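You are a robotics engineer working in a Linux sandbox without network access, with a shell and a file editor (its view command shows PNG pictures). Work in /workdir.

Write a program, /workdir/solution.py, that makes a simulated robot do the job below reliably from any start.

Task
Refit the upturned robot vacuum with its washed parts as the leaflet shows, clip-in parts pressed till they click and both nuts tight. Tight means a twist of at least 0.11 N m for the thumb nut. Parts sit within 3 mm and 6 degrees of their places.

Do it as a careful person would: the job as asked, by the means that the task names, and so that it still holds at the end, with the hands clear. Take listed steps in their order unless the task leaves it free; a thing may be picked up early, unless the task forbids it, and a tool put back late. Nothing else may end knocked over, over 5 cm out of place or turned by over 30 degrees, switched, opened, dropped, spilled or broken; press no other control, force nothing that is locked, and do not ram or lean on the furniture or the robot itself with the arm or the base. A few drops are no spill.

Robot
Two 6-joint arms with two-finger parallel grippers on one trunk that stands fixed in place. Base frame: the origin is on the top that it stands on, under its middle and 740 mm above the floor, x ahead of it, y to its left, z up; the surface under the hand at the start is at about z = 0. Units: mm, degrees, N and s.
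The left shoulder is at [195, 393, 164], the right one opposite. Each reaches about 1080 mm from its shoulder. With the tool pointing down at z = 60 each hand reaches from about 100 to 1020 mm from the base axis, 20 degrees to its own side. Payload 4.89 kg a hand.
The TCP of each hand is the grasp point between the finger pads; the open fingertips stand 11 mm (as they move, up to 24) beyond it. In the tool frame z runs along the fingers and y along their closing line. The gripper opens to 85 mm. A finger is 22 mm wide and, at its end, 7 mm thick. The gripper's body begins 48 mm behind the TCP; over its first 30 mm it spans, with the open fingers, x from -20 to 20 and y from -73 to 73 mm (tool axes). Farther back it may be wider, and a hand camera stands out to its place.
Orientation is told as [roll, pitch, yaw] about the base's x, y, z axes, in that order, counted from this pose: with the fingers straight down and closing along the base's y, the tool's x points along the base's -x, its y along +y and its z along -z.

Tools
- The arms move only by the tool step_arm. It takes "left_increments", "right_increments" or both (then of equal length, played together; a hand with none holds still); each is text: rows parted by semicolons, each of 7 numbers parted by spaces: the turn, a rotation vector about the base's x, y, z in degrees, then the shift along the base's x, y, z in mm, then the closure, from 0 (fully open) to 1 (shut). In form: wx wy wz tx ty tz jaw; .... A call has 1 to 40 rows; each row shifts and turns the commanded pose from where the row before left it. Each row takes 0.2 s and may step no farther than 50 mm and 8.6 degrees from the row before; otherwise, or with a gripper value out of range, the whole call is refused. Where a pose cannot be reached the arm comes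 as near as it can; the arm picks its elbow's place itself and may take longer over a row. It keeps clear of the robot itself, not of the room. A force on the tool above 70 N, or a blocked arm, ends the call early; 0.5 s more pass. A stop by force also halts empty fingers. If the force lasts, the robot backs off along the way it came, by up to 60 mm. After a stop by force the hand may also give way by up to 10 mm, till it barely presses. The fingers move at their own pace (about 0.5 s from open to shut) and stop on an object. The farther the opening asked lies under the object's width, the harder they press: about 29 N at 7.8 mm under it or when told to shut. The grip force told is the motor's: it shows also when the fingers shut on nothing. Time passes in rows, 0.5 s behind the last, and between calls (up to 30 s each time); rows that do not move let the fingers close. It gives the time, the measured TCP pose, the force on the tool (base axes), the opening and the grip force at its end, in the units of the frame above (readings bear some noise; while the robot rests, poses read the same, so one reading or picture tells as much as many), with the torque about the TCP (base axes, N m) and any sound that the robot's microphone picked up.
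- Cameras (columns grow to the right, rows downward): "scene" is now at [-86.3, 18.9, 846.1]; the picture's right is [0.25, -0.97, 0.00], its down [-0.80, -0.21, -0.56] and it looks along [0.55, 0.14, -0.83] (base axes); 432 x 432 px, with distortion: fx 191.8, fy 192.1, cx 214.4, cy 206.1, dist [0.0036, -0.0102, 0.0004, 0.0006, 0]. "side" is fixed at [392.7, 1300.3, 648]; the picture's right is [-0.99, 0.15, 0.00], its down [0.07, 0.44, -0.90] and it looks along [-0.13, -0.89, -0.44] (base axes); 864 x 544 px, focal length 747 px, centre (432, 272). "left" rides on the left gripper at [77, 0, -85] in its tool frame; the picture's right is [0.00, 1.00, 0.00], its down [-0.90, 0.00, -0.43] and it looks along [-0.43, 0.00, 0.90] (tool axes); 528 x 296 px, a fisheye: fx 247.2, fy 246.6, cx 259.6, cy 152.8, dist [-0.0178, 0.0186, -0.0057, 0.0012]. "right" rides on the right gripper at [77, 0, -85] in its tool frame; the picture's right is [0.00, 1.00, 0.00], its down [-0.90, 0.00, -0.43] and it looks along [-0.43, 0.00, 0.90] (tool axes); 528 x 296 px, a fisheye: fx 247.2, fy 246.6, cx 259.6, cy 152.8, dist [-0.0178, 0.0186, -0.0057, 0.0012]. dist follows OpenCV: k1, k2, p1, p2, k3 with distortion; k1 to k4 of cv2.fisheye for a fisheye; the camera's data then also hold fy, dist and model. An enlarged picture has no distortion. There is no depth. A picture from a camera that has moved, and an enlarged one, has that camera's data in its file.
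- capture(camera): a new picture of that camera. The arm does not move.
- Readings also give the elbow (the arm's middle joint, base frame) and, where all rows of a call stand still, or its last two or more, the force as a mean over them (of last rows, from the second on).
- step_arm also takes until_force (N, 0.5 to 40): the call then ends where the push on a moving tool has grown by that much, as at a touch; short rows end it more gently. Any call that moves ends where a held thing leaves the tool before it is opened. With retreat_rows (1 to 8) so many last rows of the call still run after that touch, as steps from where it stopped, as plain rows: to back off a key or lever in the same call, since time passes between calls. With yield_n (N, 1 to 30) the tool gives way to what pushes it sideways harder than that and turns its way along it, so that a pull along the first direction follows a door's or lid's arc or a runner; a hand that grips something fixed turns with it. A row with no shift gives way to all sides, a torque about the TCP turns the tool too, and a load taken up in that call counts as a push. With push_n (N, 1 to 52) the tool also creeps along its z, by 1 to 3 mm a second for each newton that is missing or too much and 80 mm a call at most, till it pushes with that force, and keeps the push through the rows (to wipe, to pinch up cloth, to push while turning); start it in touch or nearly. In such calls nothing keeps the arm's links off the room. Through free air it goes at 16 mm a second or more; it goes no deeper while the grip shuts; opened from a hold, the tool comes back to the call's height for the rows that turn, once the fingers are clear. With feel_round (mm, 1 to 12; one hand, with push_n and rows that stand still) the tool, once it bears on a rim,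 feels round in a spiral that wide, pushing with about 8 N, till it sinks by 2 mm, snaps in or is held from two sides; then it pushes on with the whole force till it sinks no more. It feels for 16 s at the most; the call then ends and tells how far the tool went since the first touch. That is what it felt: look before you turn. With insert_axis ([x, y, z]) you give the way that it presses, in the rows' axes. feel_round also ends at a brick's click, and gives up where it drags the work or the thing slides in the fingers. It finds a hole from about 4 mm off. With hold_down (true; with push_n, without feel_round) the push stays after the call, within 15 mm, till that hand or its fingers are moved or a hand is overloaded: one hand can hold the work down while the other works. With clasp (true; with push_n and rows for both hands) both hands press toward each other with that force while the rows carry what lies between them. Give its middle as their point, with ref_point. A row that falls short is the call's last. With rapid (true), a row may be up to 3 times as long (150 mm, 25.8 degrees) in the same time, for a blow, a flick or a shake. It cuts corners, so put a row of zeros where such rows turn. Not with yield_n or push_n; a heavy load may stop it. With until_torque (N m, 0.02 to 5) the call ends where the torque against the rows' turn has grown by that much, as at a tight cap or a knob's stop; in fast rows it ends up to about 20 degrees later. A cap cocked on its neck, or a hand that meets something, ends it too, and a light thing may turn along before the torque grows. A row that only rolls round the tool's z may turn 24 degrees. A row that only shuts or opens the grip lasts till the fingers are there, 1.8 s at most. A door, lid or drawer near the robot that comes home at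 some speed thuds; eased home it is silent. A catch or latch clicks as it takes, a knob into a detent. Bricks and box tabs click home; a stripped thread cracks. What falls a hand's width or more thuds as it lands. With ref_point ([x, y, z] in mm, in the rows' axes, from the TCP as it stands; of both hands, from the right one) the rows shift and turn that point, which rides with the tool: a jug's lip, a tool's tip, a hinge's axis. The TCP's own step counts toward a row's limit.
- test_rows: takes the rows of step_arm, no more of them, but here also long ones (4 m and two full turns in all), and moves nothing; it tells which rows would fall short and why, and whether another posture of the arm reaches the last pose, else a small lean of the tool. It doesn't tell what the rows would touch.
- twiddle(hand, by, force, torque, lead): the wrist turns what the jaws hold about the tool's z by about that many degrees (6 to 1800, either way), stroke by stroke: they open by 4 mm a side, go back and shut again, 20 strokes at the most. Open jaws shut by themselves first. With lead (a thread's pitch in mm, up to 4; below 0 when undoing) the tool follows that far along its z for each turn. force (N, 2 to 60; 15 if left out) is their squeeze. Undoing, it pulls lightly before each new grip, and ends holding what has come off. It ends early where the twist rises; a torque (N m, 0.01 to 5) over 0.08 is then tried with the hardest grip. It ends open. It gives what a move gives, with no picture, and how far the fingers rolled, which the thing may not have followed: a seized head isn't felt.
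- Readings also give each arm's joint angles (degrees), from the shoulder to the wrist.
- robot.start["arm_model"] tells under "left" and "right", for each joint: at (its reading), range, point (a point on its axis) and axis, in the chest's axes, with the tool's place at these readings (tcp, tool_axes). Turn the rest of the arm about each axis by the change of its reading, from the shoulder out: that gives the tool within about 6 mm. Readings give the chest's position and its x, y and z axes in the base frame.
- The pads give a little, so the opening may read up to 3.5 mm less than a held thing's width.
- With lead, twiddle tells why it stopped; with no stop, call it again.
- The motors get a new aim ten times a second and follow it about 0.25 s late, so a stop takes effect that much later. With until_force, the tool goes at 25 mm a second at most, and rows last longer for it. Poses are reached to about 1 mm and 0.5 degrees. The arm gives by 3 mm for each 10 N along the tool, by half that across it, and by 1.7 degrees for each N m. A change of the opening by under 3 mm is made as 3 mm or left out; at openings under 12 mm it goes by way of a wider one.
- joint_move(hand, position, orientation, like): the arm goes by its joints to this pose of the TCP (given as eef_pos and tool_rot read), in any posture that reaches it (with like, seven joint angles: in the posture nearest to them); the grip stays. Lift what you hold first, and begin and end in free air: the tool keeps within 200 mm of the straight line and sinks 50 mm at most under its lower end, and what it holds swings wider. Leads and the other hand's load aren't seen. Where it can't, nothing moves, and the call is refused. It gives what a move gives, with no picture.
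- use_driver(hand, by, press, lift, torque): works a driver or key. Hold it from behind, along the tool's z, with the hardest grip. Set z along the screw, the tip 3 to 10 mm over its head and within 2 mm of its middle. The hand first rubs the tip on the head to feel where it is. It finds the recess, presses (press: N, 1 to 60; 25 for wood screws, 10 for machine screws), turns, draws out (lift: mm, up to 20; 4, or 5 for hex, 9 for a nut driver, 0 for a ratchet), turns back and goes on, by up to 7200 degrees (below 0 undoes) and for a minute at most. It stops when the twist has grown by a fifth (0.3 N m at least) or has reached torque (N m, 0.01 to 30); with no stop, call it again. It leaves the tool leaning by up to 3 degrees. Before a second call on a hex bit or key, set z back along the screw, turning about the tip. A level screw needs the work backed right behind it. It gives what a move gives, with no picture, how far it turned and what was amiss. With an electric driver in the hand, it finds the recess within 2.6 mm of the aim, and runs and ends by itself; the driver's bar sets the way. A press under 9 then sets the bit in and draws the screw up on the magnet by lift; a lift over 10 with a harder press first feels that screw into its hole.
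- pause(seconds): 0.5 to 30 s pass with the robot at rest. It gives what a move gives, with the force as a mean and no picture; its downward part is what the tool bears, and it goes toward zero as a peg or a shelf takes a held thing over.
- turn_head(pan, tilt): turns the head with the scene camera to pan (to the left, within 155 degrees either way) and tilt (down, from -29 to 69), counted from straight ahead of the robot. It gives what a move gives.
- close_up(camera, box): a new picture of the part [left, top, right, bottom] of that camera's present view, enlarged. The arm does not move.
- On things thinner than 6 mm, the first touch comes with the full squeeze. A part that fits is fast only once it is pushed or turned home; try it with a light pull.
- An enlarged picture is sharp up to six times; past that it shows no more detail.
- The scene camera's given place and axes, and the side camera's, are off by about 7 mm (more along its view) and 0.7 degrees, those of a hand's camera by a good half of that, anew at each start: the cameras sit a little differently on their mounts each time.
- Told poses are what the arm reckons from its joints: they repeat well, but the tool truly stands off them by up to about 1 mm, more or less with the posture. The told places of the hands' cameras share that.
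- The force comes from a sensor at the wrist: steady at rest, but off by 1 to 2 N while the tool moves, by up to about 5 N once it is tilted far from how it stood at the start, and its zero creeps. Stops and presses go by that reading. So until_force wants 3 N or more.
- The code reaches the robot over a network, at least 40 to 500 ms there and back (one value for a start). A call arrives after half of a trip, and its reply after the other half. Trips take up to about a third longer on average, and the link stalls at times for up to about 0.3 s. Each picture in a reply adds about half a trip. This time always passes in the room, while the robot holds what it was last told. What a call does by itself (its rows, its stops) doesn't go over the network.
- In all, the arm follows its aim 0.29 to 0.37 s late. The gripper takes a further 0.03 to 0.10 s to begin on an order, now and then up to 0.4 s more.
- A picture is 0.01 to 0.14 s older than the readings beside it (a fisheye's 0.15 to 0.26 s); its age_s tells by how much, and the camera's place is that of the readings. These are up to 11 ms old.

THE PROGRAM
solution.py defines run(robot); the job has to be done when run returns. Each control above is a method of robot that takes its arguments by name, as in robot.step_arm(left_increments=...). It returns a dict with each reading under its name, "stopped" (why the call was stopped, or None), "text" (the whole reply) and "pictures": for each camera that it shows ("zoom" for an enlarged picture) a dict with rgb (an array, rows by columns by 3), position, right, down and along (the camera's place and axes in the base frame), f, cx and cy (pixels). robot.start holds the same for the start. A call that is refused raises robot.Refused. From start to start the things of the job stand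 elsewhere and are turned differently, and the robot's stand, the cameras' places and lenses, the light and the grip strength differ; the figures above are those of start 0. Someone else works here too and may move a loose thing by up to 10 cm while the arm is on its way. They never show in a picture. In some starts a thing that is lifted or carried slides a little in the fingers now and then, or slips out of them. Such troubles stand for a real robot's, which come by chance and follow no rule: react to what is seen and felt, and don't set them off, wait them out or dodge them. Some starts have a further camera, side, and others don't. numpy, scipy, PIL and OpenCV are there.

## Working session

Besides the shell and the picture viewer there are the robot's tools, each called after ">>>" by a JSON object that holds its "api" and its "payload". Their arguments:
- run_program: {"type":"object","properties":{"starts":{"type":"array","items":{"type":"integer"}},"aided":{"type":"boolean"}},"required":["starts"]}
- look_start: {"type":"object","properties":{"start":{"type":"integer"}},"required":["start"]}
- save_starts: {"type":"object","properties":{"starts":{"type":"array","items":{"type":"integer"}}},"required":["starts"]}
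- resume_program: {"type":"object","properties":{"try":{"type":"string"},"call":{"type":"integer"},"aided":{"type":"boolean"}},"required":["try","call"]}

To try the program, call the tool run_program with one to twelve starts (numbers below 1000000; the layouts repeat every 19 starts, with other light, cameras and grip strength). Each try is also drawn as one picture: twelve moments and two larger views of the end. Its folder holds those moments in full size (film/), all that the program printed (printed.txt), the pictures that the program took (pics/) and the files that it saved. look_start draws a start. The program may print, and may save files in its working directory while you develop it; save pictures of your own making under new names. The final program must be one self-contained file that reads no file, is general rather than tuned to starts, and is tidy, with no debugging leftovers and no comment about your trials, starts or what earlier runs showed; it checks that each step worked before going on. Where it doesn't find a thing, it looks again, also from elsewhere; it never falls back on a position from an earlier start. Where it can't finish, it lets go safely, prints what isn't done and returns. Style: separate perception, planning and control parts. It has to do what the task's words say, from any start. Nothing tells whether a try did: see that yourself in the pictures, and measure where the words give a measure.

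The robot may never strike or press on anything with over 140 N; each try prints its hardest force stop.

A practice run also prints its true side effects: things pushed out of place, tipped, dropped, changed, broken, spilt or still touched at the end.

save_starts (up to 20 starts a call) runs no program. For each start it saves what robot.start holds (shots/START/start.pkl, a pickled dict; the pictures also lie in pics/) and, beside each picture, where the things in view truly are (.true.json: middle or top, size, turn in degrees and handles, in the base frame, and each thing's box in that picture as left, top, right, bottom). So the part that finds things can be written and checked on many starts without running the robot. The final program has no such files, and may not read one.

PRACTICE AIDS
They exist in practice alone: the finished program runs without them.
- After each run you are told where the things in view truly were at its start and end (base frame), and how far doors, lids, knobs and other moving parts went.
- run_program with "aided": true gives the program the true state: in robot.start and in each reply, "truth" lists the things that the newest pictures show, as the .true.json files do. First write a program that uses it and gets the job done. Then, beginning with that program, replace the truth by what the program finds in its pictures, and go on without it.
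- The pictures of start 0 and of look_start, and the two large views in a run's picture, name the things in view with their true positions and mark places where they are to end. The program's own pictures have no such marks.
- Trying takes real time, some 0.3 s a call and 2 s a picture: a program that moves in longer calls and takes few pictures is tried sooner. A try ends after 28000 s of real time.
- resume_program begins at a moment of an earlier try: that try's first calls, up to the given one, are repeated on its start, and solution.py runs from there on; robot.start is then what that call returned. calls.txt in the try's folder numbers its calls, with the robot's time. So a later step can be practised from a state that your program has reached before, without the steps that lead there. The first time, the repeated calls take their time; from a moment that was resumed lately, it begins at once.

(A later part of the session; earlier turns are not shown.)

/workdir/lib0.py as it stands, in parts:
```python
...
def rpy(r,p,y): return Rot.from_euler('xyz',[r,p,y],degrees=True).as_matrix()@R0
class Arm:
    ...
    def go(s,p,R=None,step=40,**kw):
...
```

```bash
cd /workdir; ls -R runs/003_start0; cat runs/003_start0/calls.txt; head -c 3500 runs/003_start0/printed.txt; cat runs/003_start0/pics/*zoom*.json
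```

```text
runs/003_start0:
calls.txt
film
film.png
pics
printed.txt
solution.py

runs/003_start0/film:
00_0s.png
01_0s.png
02_5s.png
03_5s.png
04_5s.png
05_5s.png
06_12s.png
07_12s.png
08_12s.png
09_12s.png
10_13s.png
11_13s.png

runs/003_start0/pics:
000_left.json
000_left.png
000_right.json
000_right.png
000_scene.json
000_scene.png
000_side.json
000_side.png
002_right.json
002_right.png
003_zoom.json
003_zoom.png
004_zoom.json
004_zoom.png
005_zoom.json
005_zoom.png
006_zoom.json
006_zoom.png
009_right.json
009_right.png
010_zoom.json
010_zoom.png
012_right.json
012_right.png
013_zoom.json
013_zoom.png
016_left.json
016_left.png
017_zoom.json
017_zoom.png
1 2.0 s step_arm
2 2.1 s capture
3 2.4 s close_up
4 2.6 s close_up
5 2.9 s close_up
6 3.2 s close_up
7 5.5 s step_arm
8 5.6 s capture
9 5.9 s close_up
10 8.4 s step_arm
11 8.6 s capture
12 8.8 s close_up
13 12.1 s step_arm
14 12.3 s capture
15 12.5 s close_up
time: 2.0
left_eef_pos: [292.6, 894.3, 340.5]
left_tool_rot: [0.0, -0.1, 0.0]
left_wrist_force: [-0.2, 0.2, -0.2]
left_wrist_torque: [-0.03, -0.02, 0.0]
left_grip_width: 85.3
left_grip_force: 0.1
left_joint angles: [-78.6, 2.6, 0.0, 88.3, 90.9, 89.9, -78.6]
left_elbow: [71.1, 437.0, 589.0]
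right_eef_pos: [439.7, 100.7, 259.6]
right_tool_rot: [-0.3, -30.1, 0.1]
right_wrist_force: [0.1, -0.8, 0.3]
right_wrist_torque: [0.12, 0.02, 0.03]
right_grip_width: 85.3
right_grip_force: 0.0
right_joint angles: [50.4, 14.6, 0.0, 96.5, 131.1, 112.9, 46.2]
right_elbow: [123.1, -332.9, 574.8]
right joints allow a turn about the tool's z of: [130.0, -220.0]
chest position: [0.1, 0.1, 164.0]
chest axes: [[1.0, 0.0, 0.0], [0.0, 1.0, 0.0], [0.0, 0.0, 1.0]]
head pan, tilt: [14.4, 55.6]
dict_keys(['stopped', 'text', 'time', 'left_eef_pos', 'left_tool_rot', 'left_wrist_force', 'left_wrist_torque', 'left_grip_width', 'left_grip_force', 'left_joint angles', 'left_elbow', 'right_eef_pos', 'right_tool_rot', 'right_wrist_force', 'right_wrist_torque', 'right_grip_width', 'right_grip_force', 'right_joint angles', 'right_elbow', "right joints allow a turn about the tool's z of", 'chest position', 'chest axes', 'head pan, tilt', 'truth', 'pictures']) dict_keys([])
1.48 times; it has an f, cx and cy of its own {'position': array([330.7, 100.9, 295.2]), 'right': array([ 5.0e-04,  1.0e+00, -2.3e-03]), 'down': array([0.5639, 0.0017, 0.8259]), 'along': array([ 0.8259, -0.0017, -0.5639]), 'f': 364.7, 'cx': 250.2, 'cy': 417.4, 'age_s': 0.195, 'rgb': (528, 528, 3)}
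1.64 times; it has an f, cx and cy of its own {'position': array([330.7, 100.8, 295.3]), 'right': array([ 4.e-04,  1.e+00, -2.e-03]), 'down': array([0.564 , 0.0015, 0.8258]), 'along': array([ 0.8258, -0.0015, -0.564 ]), 'f': 404.9, 'cx': 250.5, 'cy': 217.6, 'age_s': 0.222, 'rgb': (528, 528, 3)}
4.32 times; it has an f, cx and cy of its own {'position': array([-86.3,  18.9, 846.1]), 'right': array([ 0.2489, -0.9685,  0.    ]), 'down': array([-0.7992, -0.2053, -0.5649]), 'along': array([ 0.5472,  0.1406, -0.8251]), 'f': 829.1, 'cx': 105.5, 'cy': 414.7, 'age_s': 0.018, 'rgb': (432, 432, 3)}
time: 5.5
left_eef_pos: [292.7, 894.3, 340.5]
left_tool_rot: [0.0, -0.1, 0.0]
left_wrist_force: [-0.3, -0.1, 0.2]
left_wrist_torque: [0.01, -0.05, 0.0]
left_grip_width: 85.3
left_grip_force: 0.1
left_joint angles: [-78.6, 2.6, 0.0, 88.3, 90.9, 89.9, -78.6]
left_elbow: [71.1, 437.0, 589.0]
right_eef_pos: [390.2, 99.3, 260.9]
right_tool_rot: [0.5, 24.8, 0.1]
right_wrist_force: [1.1, -0.1, -0.2]
right_wrist_torque: [0.01, 0.19, -0.01]
right_grip_width: 85.3
right_grip_force: 0.1
right_joint angles: [38.7, 24.5, 0.0, 71.0, 75.8, 74.4, 36.0]
right_elbow: [192.9, -305.1, 551.2]
right joints allow a turn about the tool's z of: [140.0, -210.0]
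chest position: [0.1, 0.1, 164.0]
chest axes: [[1.0, 0.0, 0.0], [0.0, 1.0, 0.0], [0.0, 0.0, 1.0]]
head pan, tilt: [14.4, 55.6]
time: 8.4
left_eef_pos: [292.8, 894.2, 340.4]
left_tool_rot: [0.0, -0.1, 0.0]
left_wrist_force: [0.0, -0.1, -0.2]
left_wrist_torque: [0.01, -0.01, -0.01]
left_grip_width: 85.3
left_grip_force: 0.1
left_joint angles: [-78.6, 2.6, 0.0, 88.3, 90.9, 89.9, -78.6]
left_elbow: [71.1, 437.0, 589.0]
right_eef_pos: [390.1, -199.9, 259.1]
right_tool_rot: [0.0, 25.4, -0.4]
right_wrist_force: [1.0, 0.0, -0.8]
right_wrist_torque: [-0.03, 0.21, 0.0]
right_grip_width: 85.3
right_grip_force: 0.0
right_joint angles: [10.8, -1.3, 0.0, 101.4, 75.2, 85.2, 10.1]
right_elbow: [49.0, -414.9, 589.0]
r{"position": [330.7, 100.9, 295.2], "right": [0.0005, 1.0, -0.0023], "down": [0.5639, 0.0017, 0.8259], "along": [0.8259, -0.0017, -0.5639], "f": 364.7, "cx": 250.2, "cy": 417.4, "age_s": 0.195}{"position": [330.7, 100.8, 295.3], "right": [0.0004, 1.0, -0.002], "down": [0.564, 0.0015, 0.8258], "along": [0.8258, -0.0015, -0.564], "f": 404.9, "cx": 250.5, "cy": 217.6, "age_s": 0.222}{"position": [-86.3, 18.9, 846.1], "right": [0.2489, -0.9685, 0.0], "down": [-0.7992, -0.2053, -0.5649], "along": [0.5472, 0.1406, -0.8251], "f": 829.1, "cx": 105.5, "cy": 414.7, "age_s": 0.018}{"position": [392.7, 1300.3, 648.0], "right": [-0.9892, 0.1469, 0.0], "down": [0.0653, 0.4395, -0.8959], "along": [-0.1316, -0.8861, -0.4443], "f": 1563.6, "cx": 903.9, "cy": 339.0, "age_s": 0.054}{"position": [356.5, 98.8, 370.9], "right": [0.0029, 1.0, 0.0091], "down": [1.0, -0.0029, 0.0084], "along": [0.0086, 0.0091, -0.9999], "f": 381.4, "cx": 250.4, "cy": 270.8, "age_s": 0.216}{"position": [356.8, -198.8, 369.4], "right": [0.0059, 1.0, -0.0015], "down": [1.0, -0.0059, 0.0034], "along": [0.0034, -0.0016,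 -1.0], "f": 381.4, "cx": 250.4, "cy": 270.8, "age_s": 0.21}{"position": [356.3, 450.2, 369.1], "right": [-0.0017, 1.0, 0.0028], "down": [1.0, 0.0017, 0.0098], "along": [0.0098, 0.0029, -1.0], "f": 381.4, "cx": 250.4, "cy": 270.8, "age_s": 0.158}
```

View /workdir/runs/003_start0/pics/002_right.png

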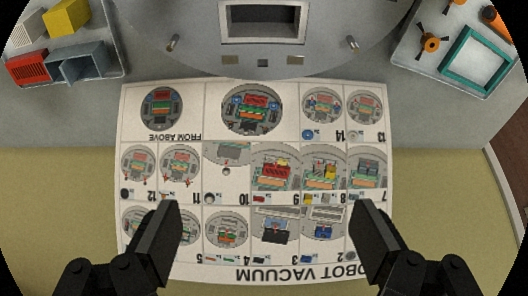

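View /workdir/runs/003_start0/pics/004_zoom.png

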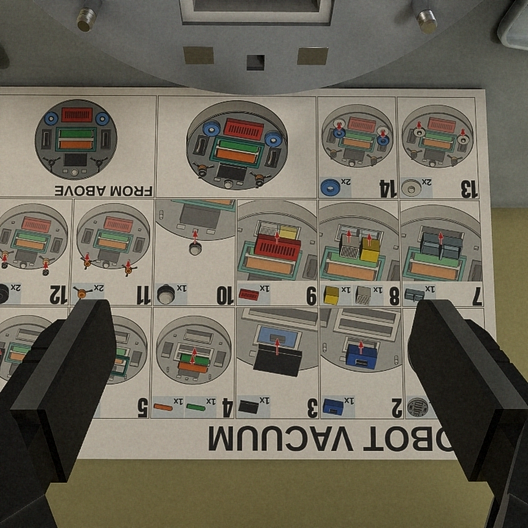

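View /workdir/runs/003_start0/pics/010_zoom.png

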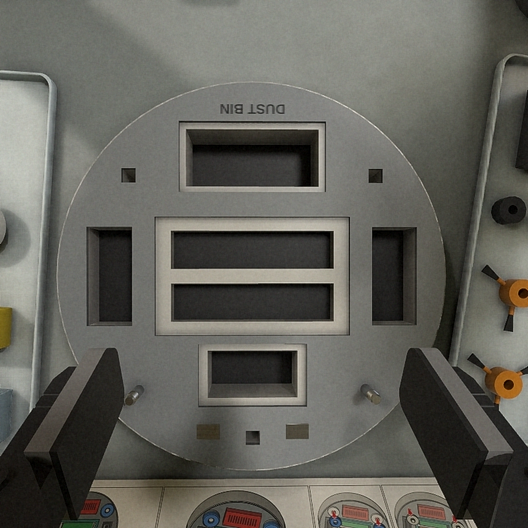

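View /workdir/runs/003_start0/pics/013_zoom.png

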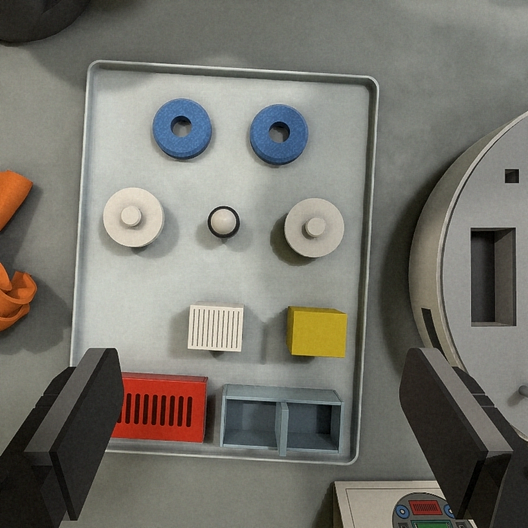

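View /workdir/runs/003_start0/pics/017_zoom.png

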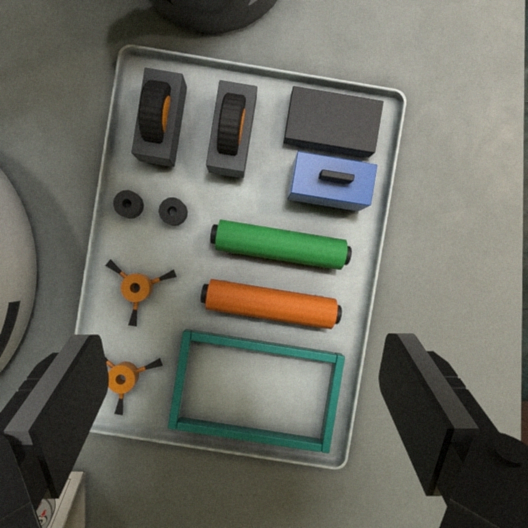

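View /workdir/runs/003_start0/film.png

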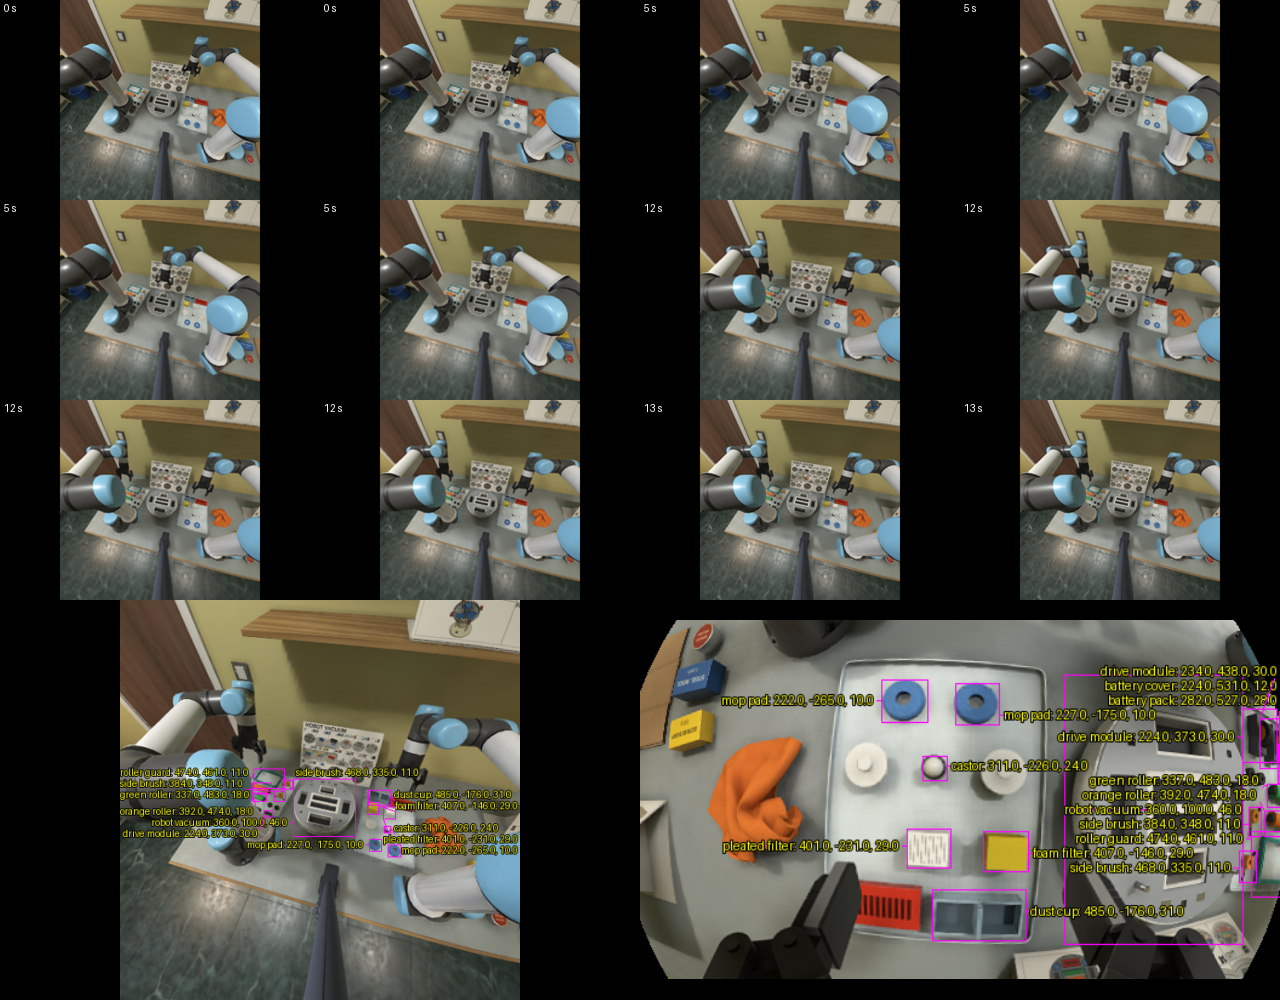

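```bash
cd /workdir; cat >> lib0.py <<'E'
import cv2
def project(pic,P):
    P=np.asarray(P,float); d=P-pic['position']
    x,y,z=d@pic['right'],d@pic['down'],d@pic['along']
    if pic.get('model')=='fisheye':
        r=np.hypot(x,y); th=np.arctan2(r,z); k=pic['dist']
        td=th*(1+k[0]*th**2+k[1]*th**4+k[2]*th**6+k[3]*th**8)
        s=td/np.maximum(r,1e-9)
        return np.stack([pic['cx']+pic['f']*x*s,pic['cy']+pic['fy']*y*s],-1)
    return np.stack([pic['cx']+pic['f']*x/z,pic['cy']+pic.get('fy',pic['f'])*y/z],-1)
def save(name,rgb): cv2.imwrite(name,np.ascontiguousarray(rgb[...,::-1]))
def zoom_at(robot,cam,pic,P,half):
    u,v=project(pic,P)
    box=[int(max(0,u-half)),int(max(0,v-half)),int(min(527,u+half)),int(min(295,v+half))]
    return robot.close_up(camera=cam,box=box)['pictures']['zoom']
E
cat > ex2.py <<'E'
def run(robot):
    sh={'last':robot.start}
    L=Arm(robot,'left',sh); Rr=Arm(robot,'right',sh)
    r=Rr.go([500,100,300],rpy(0,-45,0))
    pic=robot.capture(camera='right')['pictures']['right']
    save('leaf.png',pic['rgb'][::-1,::-1])
    i=0
    for v in (40,95,150):
        for u in (160,230,300,370):
            z=robot.close_up(camera='right',box=[u-44,max(0,v-44),u+44,max(0,v-44)+88])['pictures']['zoom']
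            save('leaf%02d.png'%i,z['rgb'][::-1,::-1]); i+=1
E
cat lib0.py ex2.py > solution.py
```

```text
(no output)
```

>>> {"api": "run_program", "payload": {"starts": [0]}}

```text
start 0: the program ran to its end; ended at 5 s after 14 calls; force stops 0; side effects: none; picture: runs/004_start0/film.png
truly, at the start (base frame, mm): robot vacuum middle [360.0, 100.0, 46.0], turned -90.0 degrees; battery pack middle [282.0, 527.0, 28.0], turned -99.0 degrees; orange roller middle [392.0, 474.0, 18.0], turned -99.0 degrees; green roller middle [337.0, 483.0, 18.0], turned -99.0 degrees; side brush middle [468.0, 335.0, 11.0], turned -99.0 degrees; side brush middle [384.0, 348.0, 11.0], turned -99.0 degrees; dust cup middle [485.0, -176.0, 31.0], turned -94.0 degrees; foam filter middle [407.0, -146.0, 29.0], turned -94.0 degrees; pleated filter middle [401.0, -231.0, 29.0], turned -94.0 degrees; mop pad middle [227.0, -175.0, 10.0], turned -94.0 degrees; mop pad middle [222.0, -265.0, 10.0], turned -94.0 degrees; battery cover middle [224.0, 531.0, 12.0], turned -99.0 degrees; drive module middle [234.0, 438.0, 30.0], turned -99.0 degrees; drive module middle [224.0, 373.0, 30.0], turned -99.0 degrees; castor middle [311.0, -226.0, 24.0], turned -94.0 degrees; roller guard middle [474.0, 461.0, 11.0], turned -99.0 degrees
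truly, at the end (base frame, mm): robot vacuum middle [360.0, 100.0, 46.0], turned -90.0 degrees; battery pack middle [282.0, 527.0, 28.0], turned -99.0 degrees; orange roller middle [392.0, 474.0, 18.0], turned -99.0 degrees; green roller middle [337.0, 483.0, 18.0], turned -99.0 degrees; side brush middle [468.0, 335.0, 11.0], turned -99.0 degrees; side brush middle [384.0, 348.0, 11.0], turned -99.0 degrees; dust cup middle [485.0, -176.0, 31.0], turned -94.0 degrees; foam filter middle [407.0, -146.0, 29.0], turned -94.0 degrees; pleated filter middle [401.0, -231.0, 29.0], turned -94.0 degrees; mop pad middle [227.0, -175.0, 10.0], turned -94.0 degrees; mop pad middle [222.0, -265.0, 10.0], turned -94.0 degrees; battery cover middle [224.0, 531.0, 12.0], turned -99.0 degrees; drive module middle [234.0, 438.0, 30.0], turned -99.0 degrees; drive module middle [224.0, 373.0, 30.0], turned -99.0 degrees; castor middle [311.0, -226.0, 24.0], turned -94.0 degrees; roller guard middle [474.0, 461.0, 11.0], turned -99.0 degrees
```

```bash
cd /workdir; ls runs/004_start0; cat > mont.py <<'E'
import sys,cv2,numpy as np
def mont(files,out,cols,size=None,label=False):
    ims=[cv2.imread(f) if isinstance(f,str) else f for f in files]
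    if size: ims=[cv2.resize(i,(size,int(size*i.shape[0]/i.shape[1])),interpolation=cv2.INTER_AREA if size<i.shape[1] else cv2.INTER_CUBIC) for i in ims]
    h=max(i.shape[0] for i in ims); w=max(i.shape[1] for i in ims)
    rows=(len(ims)+cols-1)//cols
    M=np.zeros((rows*h,cols*w,3),np.uint8)
    for k,i in enumerate(ims):
        if label and isinstance(files[k],str):
            i=i.copy(); cv2.putText(i,'/'.join(files[k].split('/')[-2:])[-34:],(3,12),0,0.4,(0,255,255),1)
        M[k//cols*h:k//cols*h+i.shape[0],k%cols*w:k%cols*w+i.shape[1]]=i
    cv2.imwrite(out,M)
if __name__=='__main__':
    mont(sys.argv[4:],sys.argv[1],int(sys.argv[2]),int(sys.argv[3]),True)
E
cd runs/004_start0; python3 ../../mont.py /tmp/a.png 3 0 leaf11.png leaf10.png leaf09.png leaf07.png leaf06.png leaf05.png;  python3 ../../mont.py /tmp/b.png 3 0 leaf08.png leaf04.png leaf00.png leaf03.png leaf02.png leaf01.png
```

```text
calls.txt
film
film.png
leaf.png
leaf00.png
leaf01.png
leaf02.png
leaf03.png
leaf04.png
leaf05.png
leaf06.png
leaf07.png
leaf08.png
leaf09.png
leaf10.png
leaf11.png
pics
printed.txt
solution.py
```

View /tmp/a.png

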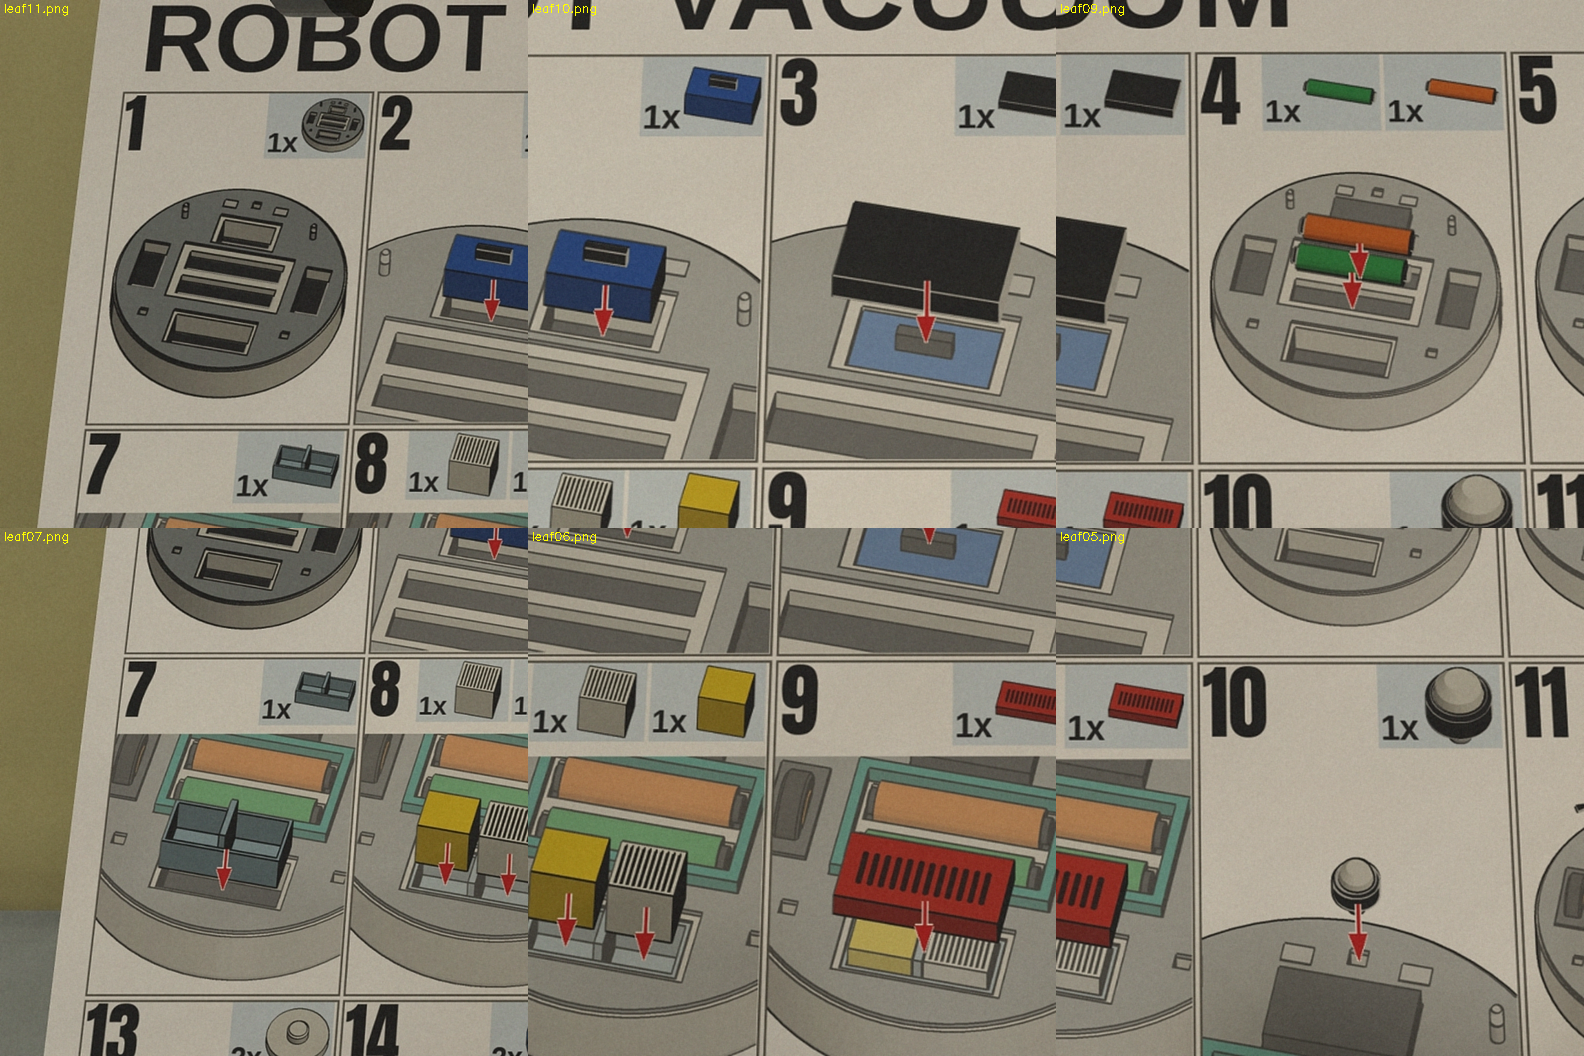

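View /tmp/b.png

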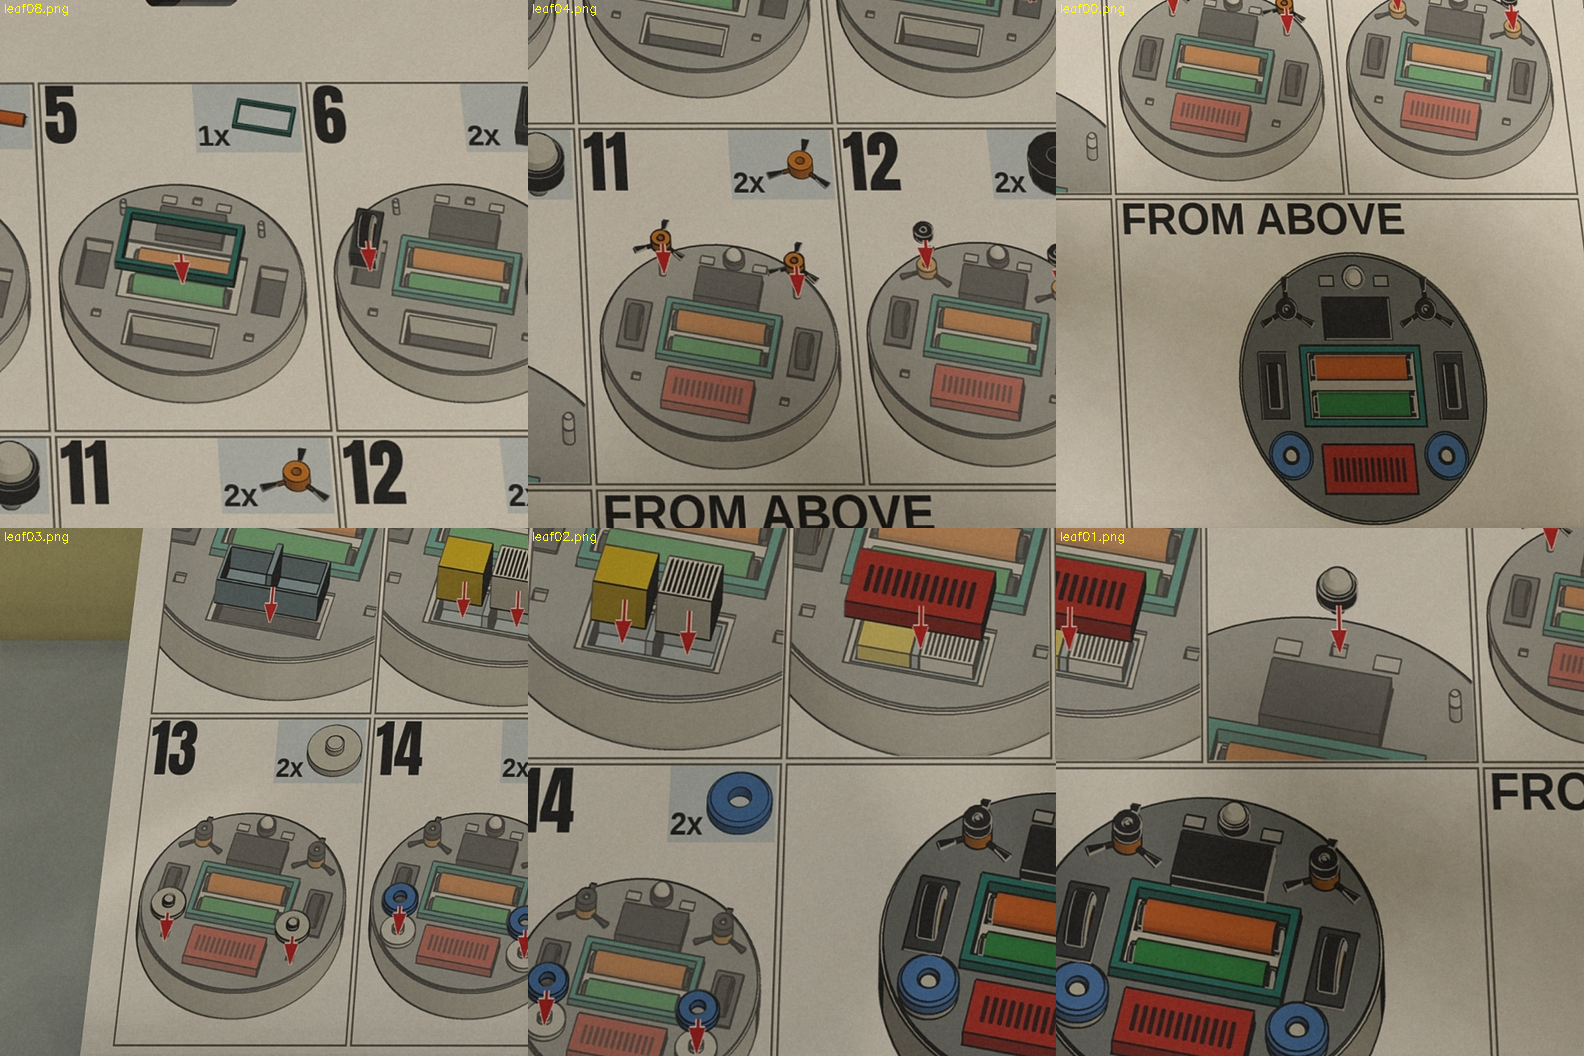

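```bash
cd /workdir; cat >> lib0.py <<'E'
CAM_T=np.array([77.,0,-85])
def aim(P,dist,R):
    """TCP so that the camera's axis (raised 8 deg) passes through P at that distance"""
    a=np.radians(25.5-6); ax=R@np.array([-np.sin(a),0,np.cos(a)])
    return np.asarray(P,float)-dist*ax-R@CAM_T
def campic(arm,pic0):
    p=dict(pic0); R=arm.R; a=np.radians(25.6)
    p['position']=arm.pos+R@CAM_T; p['right']=R[:,1]; p['along']=R@np.array([-np.sin(a),0,np.cos(a)]); p['down']=R@np.array([-np.cos(a),0,-np.sin(a)])
    return p
def shot(robot,arm,P,radius,name):
    pic=campic(arm,robot.start['pictures'][arm.side])
    half=max(44,247*radius/np.linalg.norm(np.array(P)-pic['position']))
    z=zoom_at(robot,arm.side,pic,P,half)
    save(name+'.png',z['rgb'])
    pickle.dump({'pic':z,'pos':arm.pos,'R':arm.R},open(name+'.pkl','wb'))
    return z
E
cat > ex3.py <<'E'
def run(robot):
    sh={'last':robot.start}
    L=Arm(robot,'left',sh); Rr=Arm(robot,'right',sh)
    RP={'discs':([311,-226,20],60),'disc':([306,-150,20],40),'pad':([227,-175,10],40),'foam':([407,-146,29],45),'pleat':([401,-231,29],45),'cup':([485,-176,31],65),'lid':([478,-290,15],65)}
    LP={'drive':([229,405,30],70),'batt':([255,529,20],70),'nuts':([305,372,10],40),'brush':([384,348,11],42),'roll':([365,478,18],80),'guard':([474,461,11],90)}
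    for tag,R,P,d in (('a',rpy(0,-30,0),[380,-210,20],290),('b',rpy(0,-35,-90),[380,-230,20],300)):
        Rr.go(aim(P,d,R),R)
        for k,(Q,r) in RP.items(): shot(robot,Rr,Q,r,tag+'_'+k)
    Rr.go([400,-250,300],rpy(0,0,0))
    for tag,R,P,d in (('c',rpy(0,-35,90),[330,440,20],300),):
        L.go([350,450,330]); L.go(aim(P,d,R),R)
        for k,(Q,r) in LP.items(): shot(robot,L,Q,r,tag+'_'+k)
    L.go([350,500,330],rpy(0,0,0))
    R=rpy(0,-20,0); Rr.go([400,100,300]); Rr.go(aim([380,100,90],260,R),R)
    for k,(Q,r) in {'stud':([460,190,100],25),'bp':([450,100,80],55),'ro':([370,100,80],85),'dw':([370,210,80],55),'db':([275,100,80],70),'cs':([490,100,80],45)}.items(): shot(robot,Rr,Q,r,'v_'+k)
E
cat lib0.py ex3.py > solution.py
```

```text
(no output)
```

>>> {"api": "run_program", "payload": {"starts": [0]}}

```text
start 0: the program ran to its end; ended at 30 s after 34 calls; force stops 0; side effects: none; picture: runs/005_start0/film.png
truly, at the start (base frame, mm): robot vacuum middle [360.0, 100.0, 46.0], turned -90.0 degrees; battery pack middle [282.0, 527.0, 28.0], turned -99.0 degrees; orange roller middle [392.0, 474.0, 18.0], turned -99.0 degrees; green roller middle [337.0, 483.0, 18.0], turned -99.0 degrees; side brush middle [468.0, 335.0, 11.0], turned -99.0 degrees; side brush middle [384.0, 348.0, 11.0], turned -99.0 degrees; dust cup middle [485.0, -176.0, 31.0], turned -94.0 degrees; foam filter middle [407.0, -146.0, 29.0], turned -94.0 degrees; pleated filter middle [401.0, -231.0, 29.0], turned -94.0 degrees; mop pad middle [227.0, -175.0, 10.0], turned -94.0 degrees; mop pad middle [222.0, -265.0, 10.0], turned -94.0 degrees; battery cover middle [224.0, 531.0, 12.0], turned -99.0 degrees; drive module middle [234.0, 438.0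, 30.0], turned -99.0 degrees; drive module middle [224.0, 373.0, 30.0], turned -99.0 degrees; castor middle [311.0, -226.0, 24.0], turned -94.0 degrees; roller guard middle [474.0, 461.0, 11.0], turned -99.0 degrees
truly, at the end (base frame, mm): robot vacuum middle [360.0, 100.0, 46.0], turned -90.0 degrees; battery pack middle [282.0, 527.0, 28.0], turned -99.0 degrees; orange roller middle [392.0, 474.0, 18.0], turned -99.0 degrees; green roller middle [337.0, 483.0, 18.0], turned -99.0 degrees; side brush middle [468.0, 335.0, 11.0], turned -99.0 degrees; side brush middle [384.0, 348.0, 11.0], turned -99.0 degrees; dust cup middle [485.0, -176.0, 31.0], turned -94.0 degrees; foam filter middle [407.0, -146.0, 29.0], turned -94.0 degrees; pleated filter middle [401.0, -231.0, 29.0], turned -94.0 degrees; mop pad middle [227.0, -175.0, 10.0], turned -94.0 degrees; mop pad middle [222.0, -265.0, 10.0], turned -94.0 degrees; battery cover middle [224.0, 531.0, 12.0], turned -99.0 degrees; drive module middle [234.0, 438.0, 30.0], turned -99.0 degrees; drive module middle [224.0, 373.0, 30.0], turned -99.0 degrees; castor middle [311.0, -226.0, 24.0], turned -94.0 degrees; roller guard middle [474.0, 461.0, 11.0], turned -99.0 degrees
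```

```bash
cd /workdir/runs/005_start0; python3 - <<'E'
import sys; sys.path.insert(0,'/workdir')
from mont import mont
import cv2
def m(fs,out): mont([cv2.imread(f+'.png')[::-1,::-1].copy() for f in fs],out,3,480)
m(['a_discs','a_disc','a_pad','a_pleat','a_cup','a_lid'],'/tmp/a.png')
m(['c_drive','c_batt','c_nuts','c_brush','c_roll','c_guard'],'/tmp/b.png')
m(['v_stud','v_bp','v_ro','v_dw','v_db','v_cs'],'/tmp/c.png')
E
```

```text
(no output)
```

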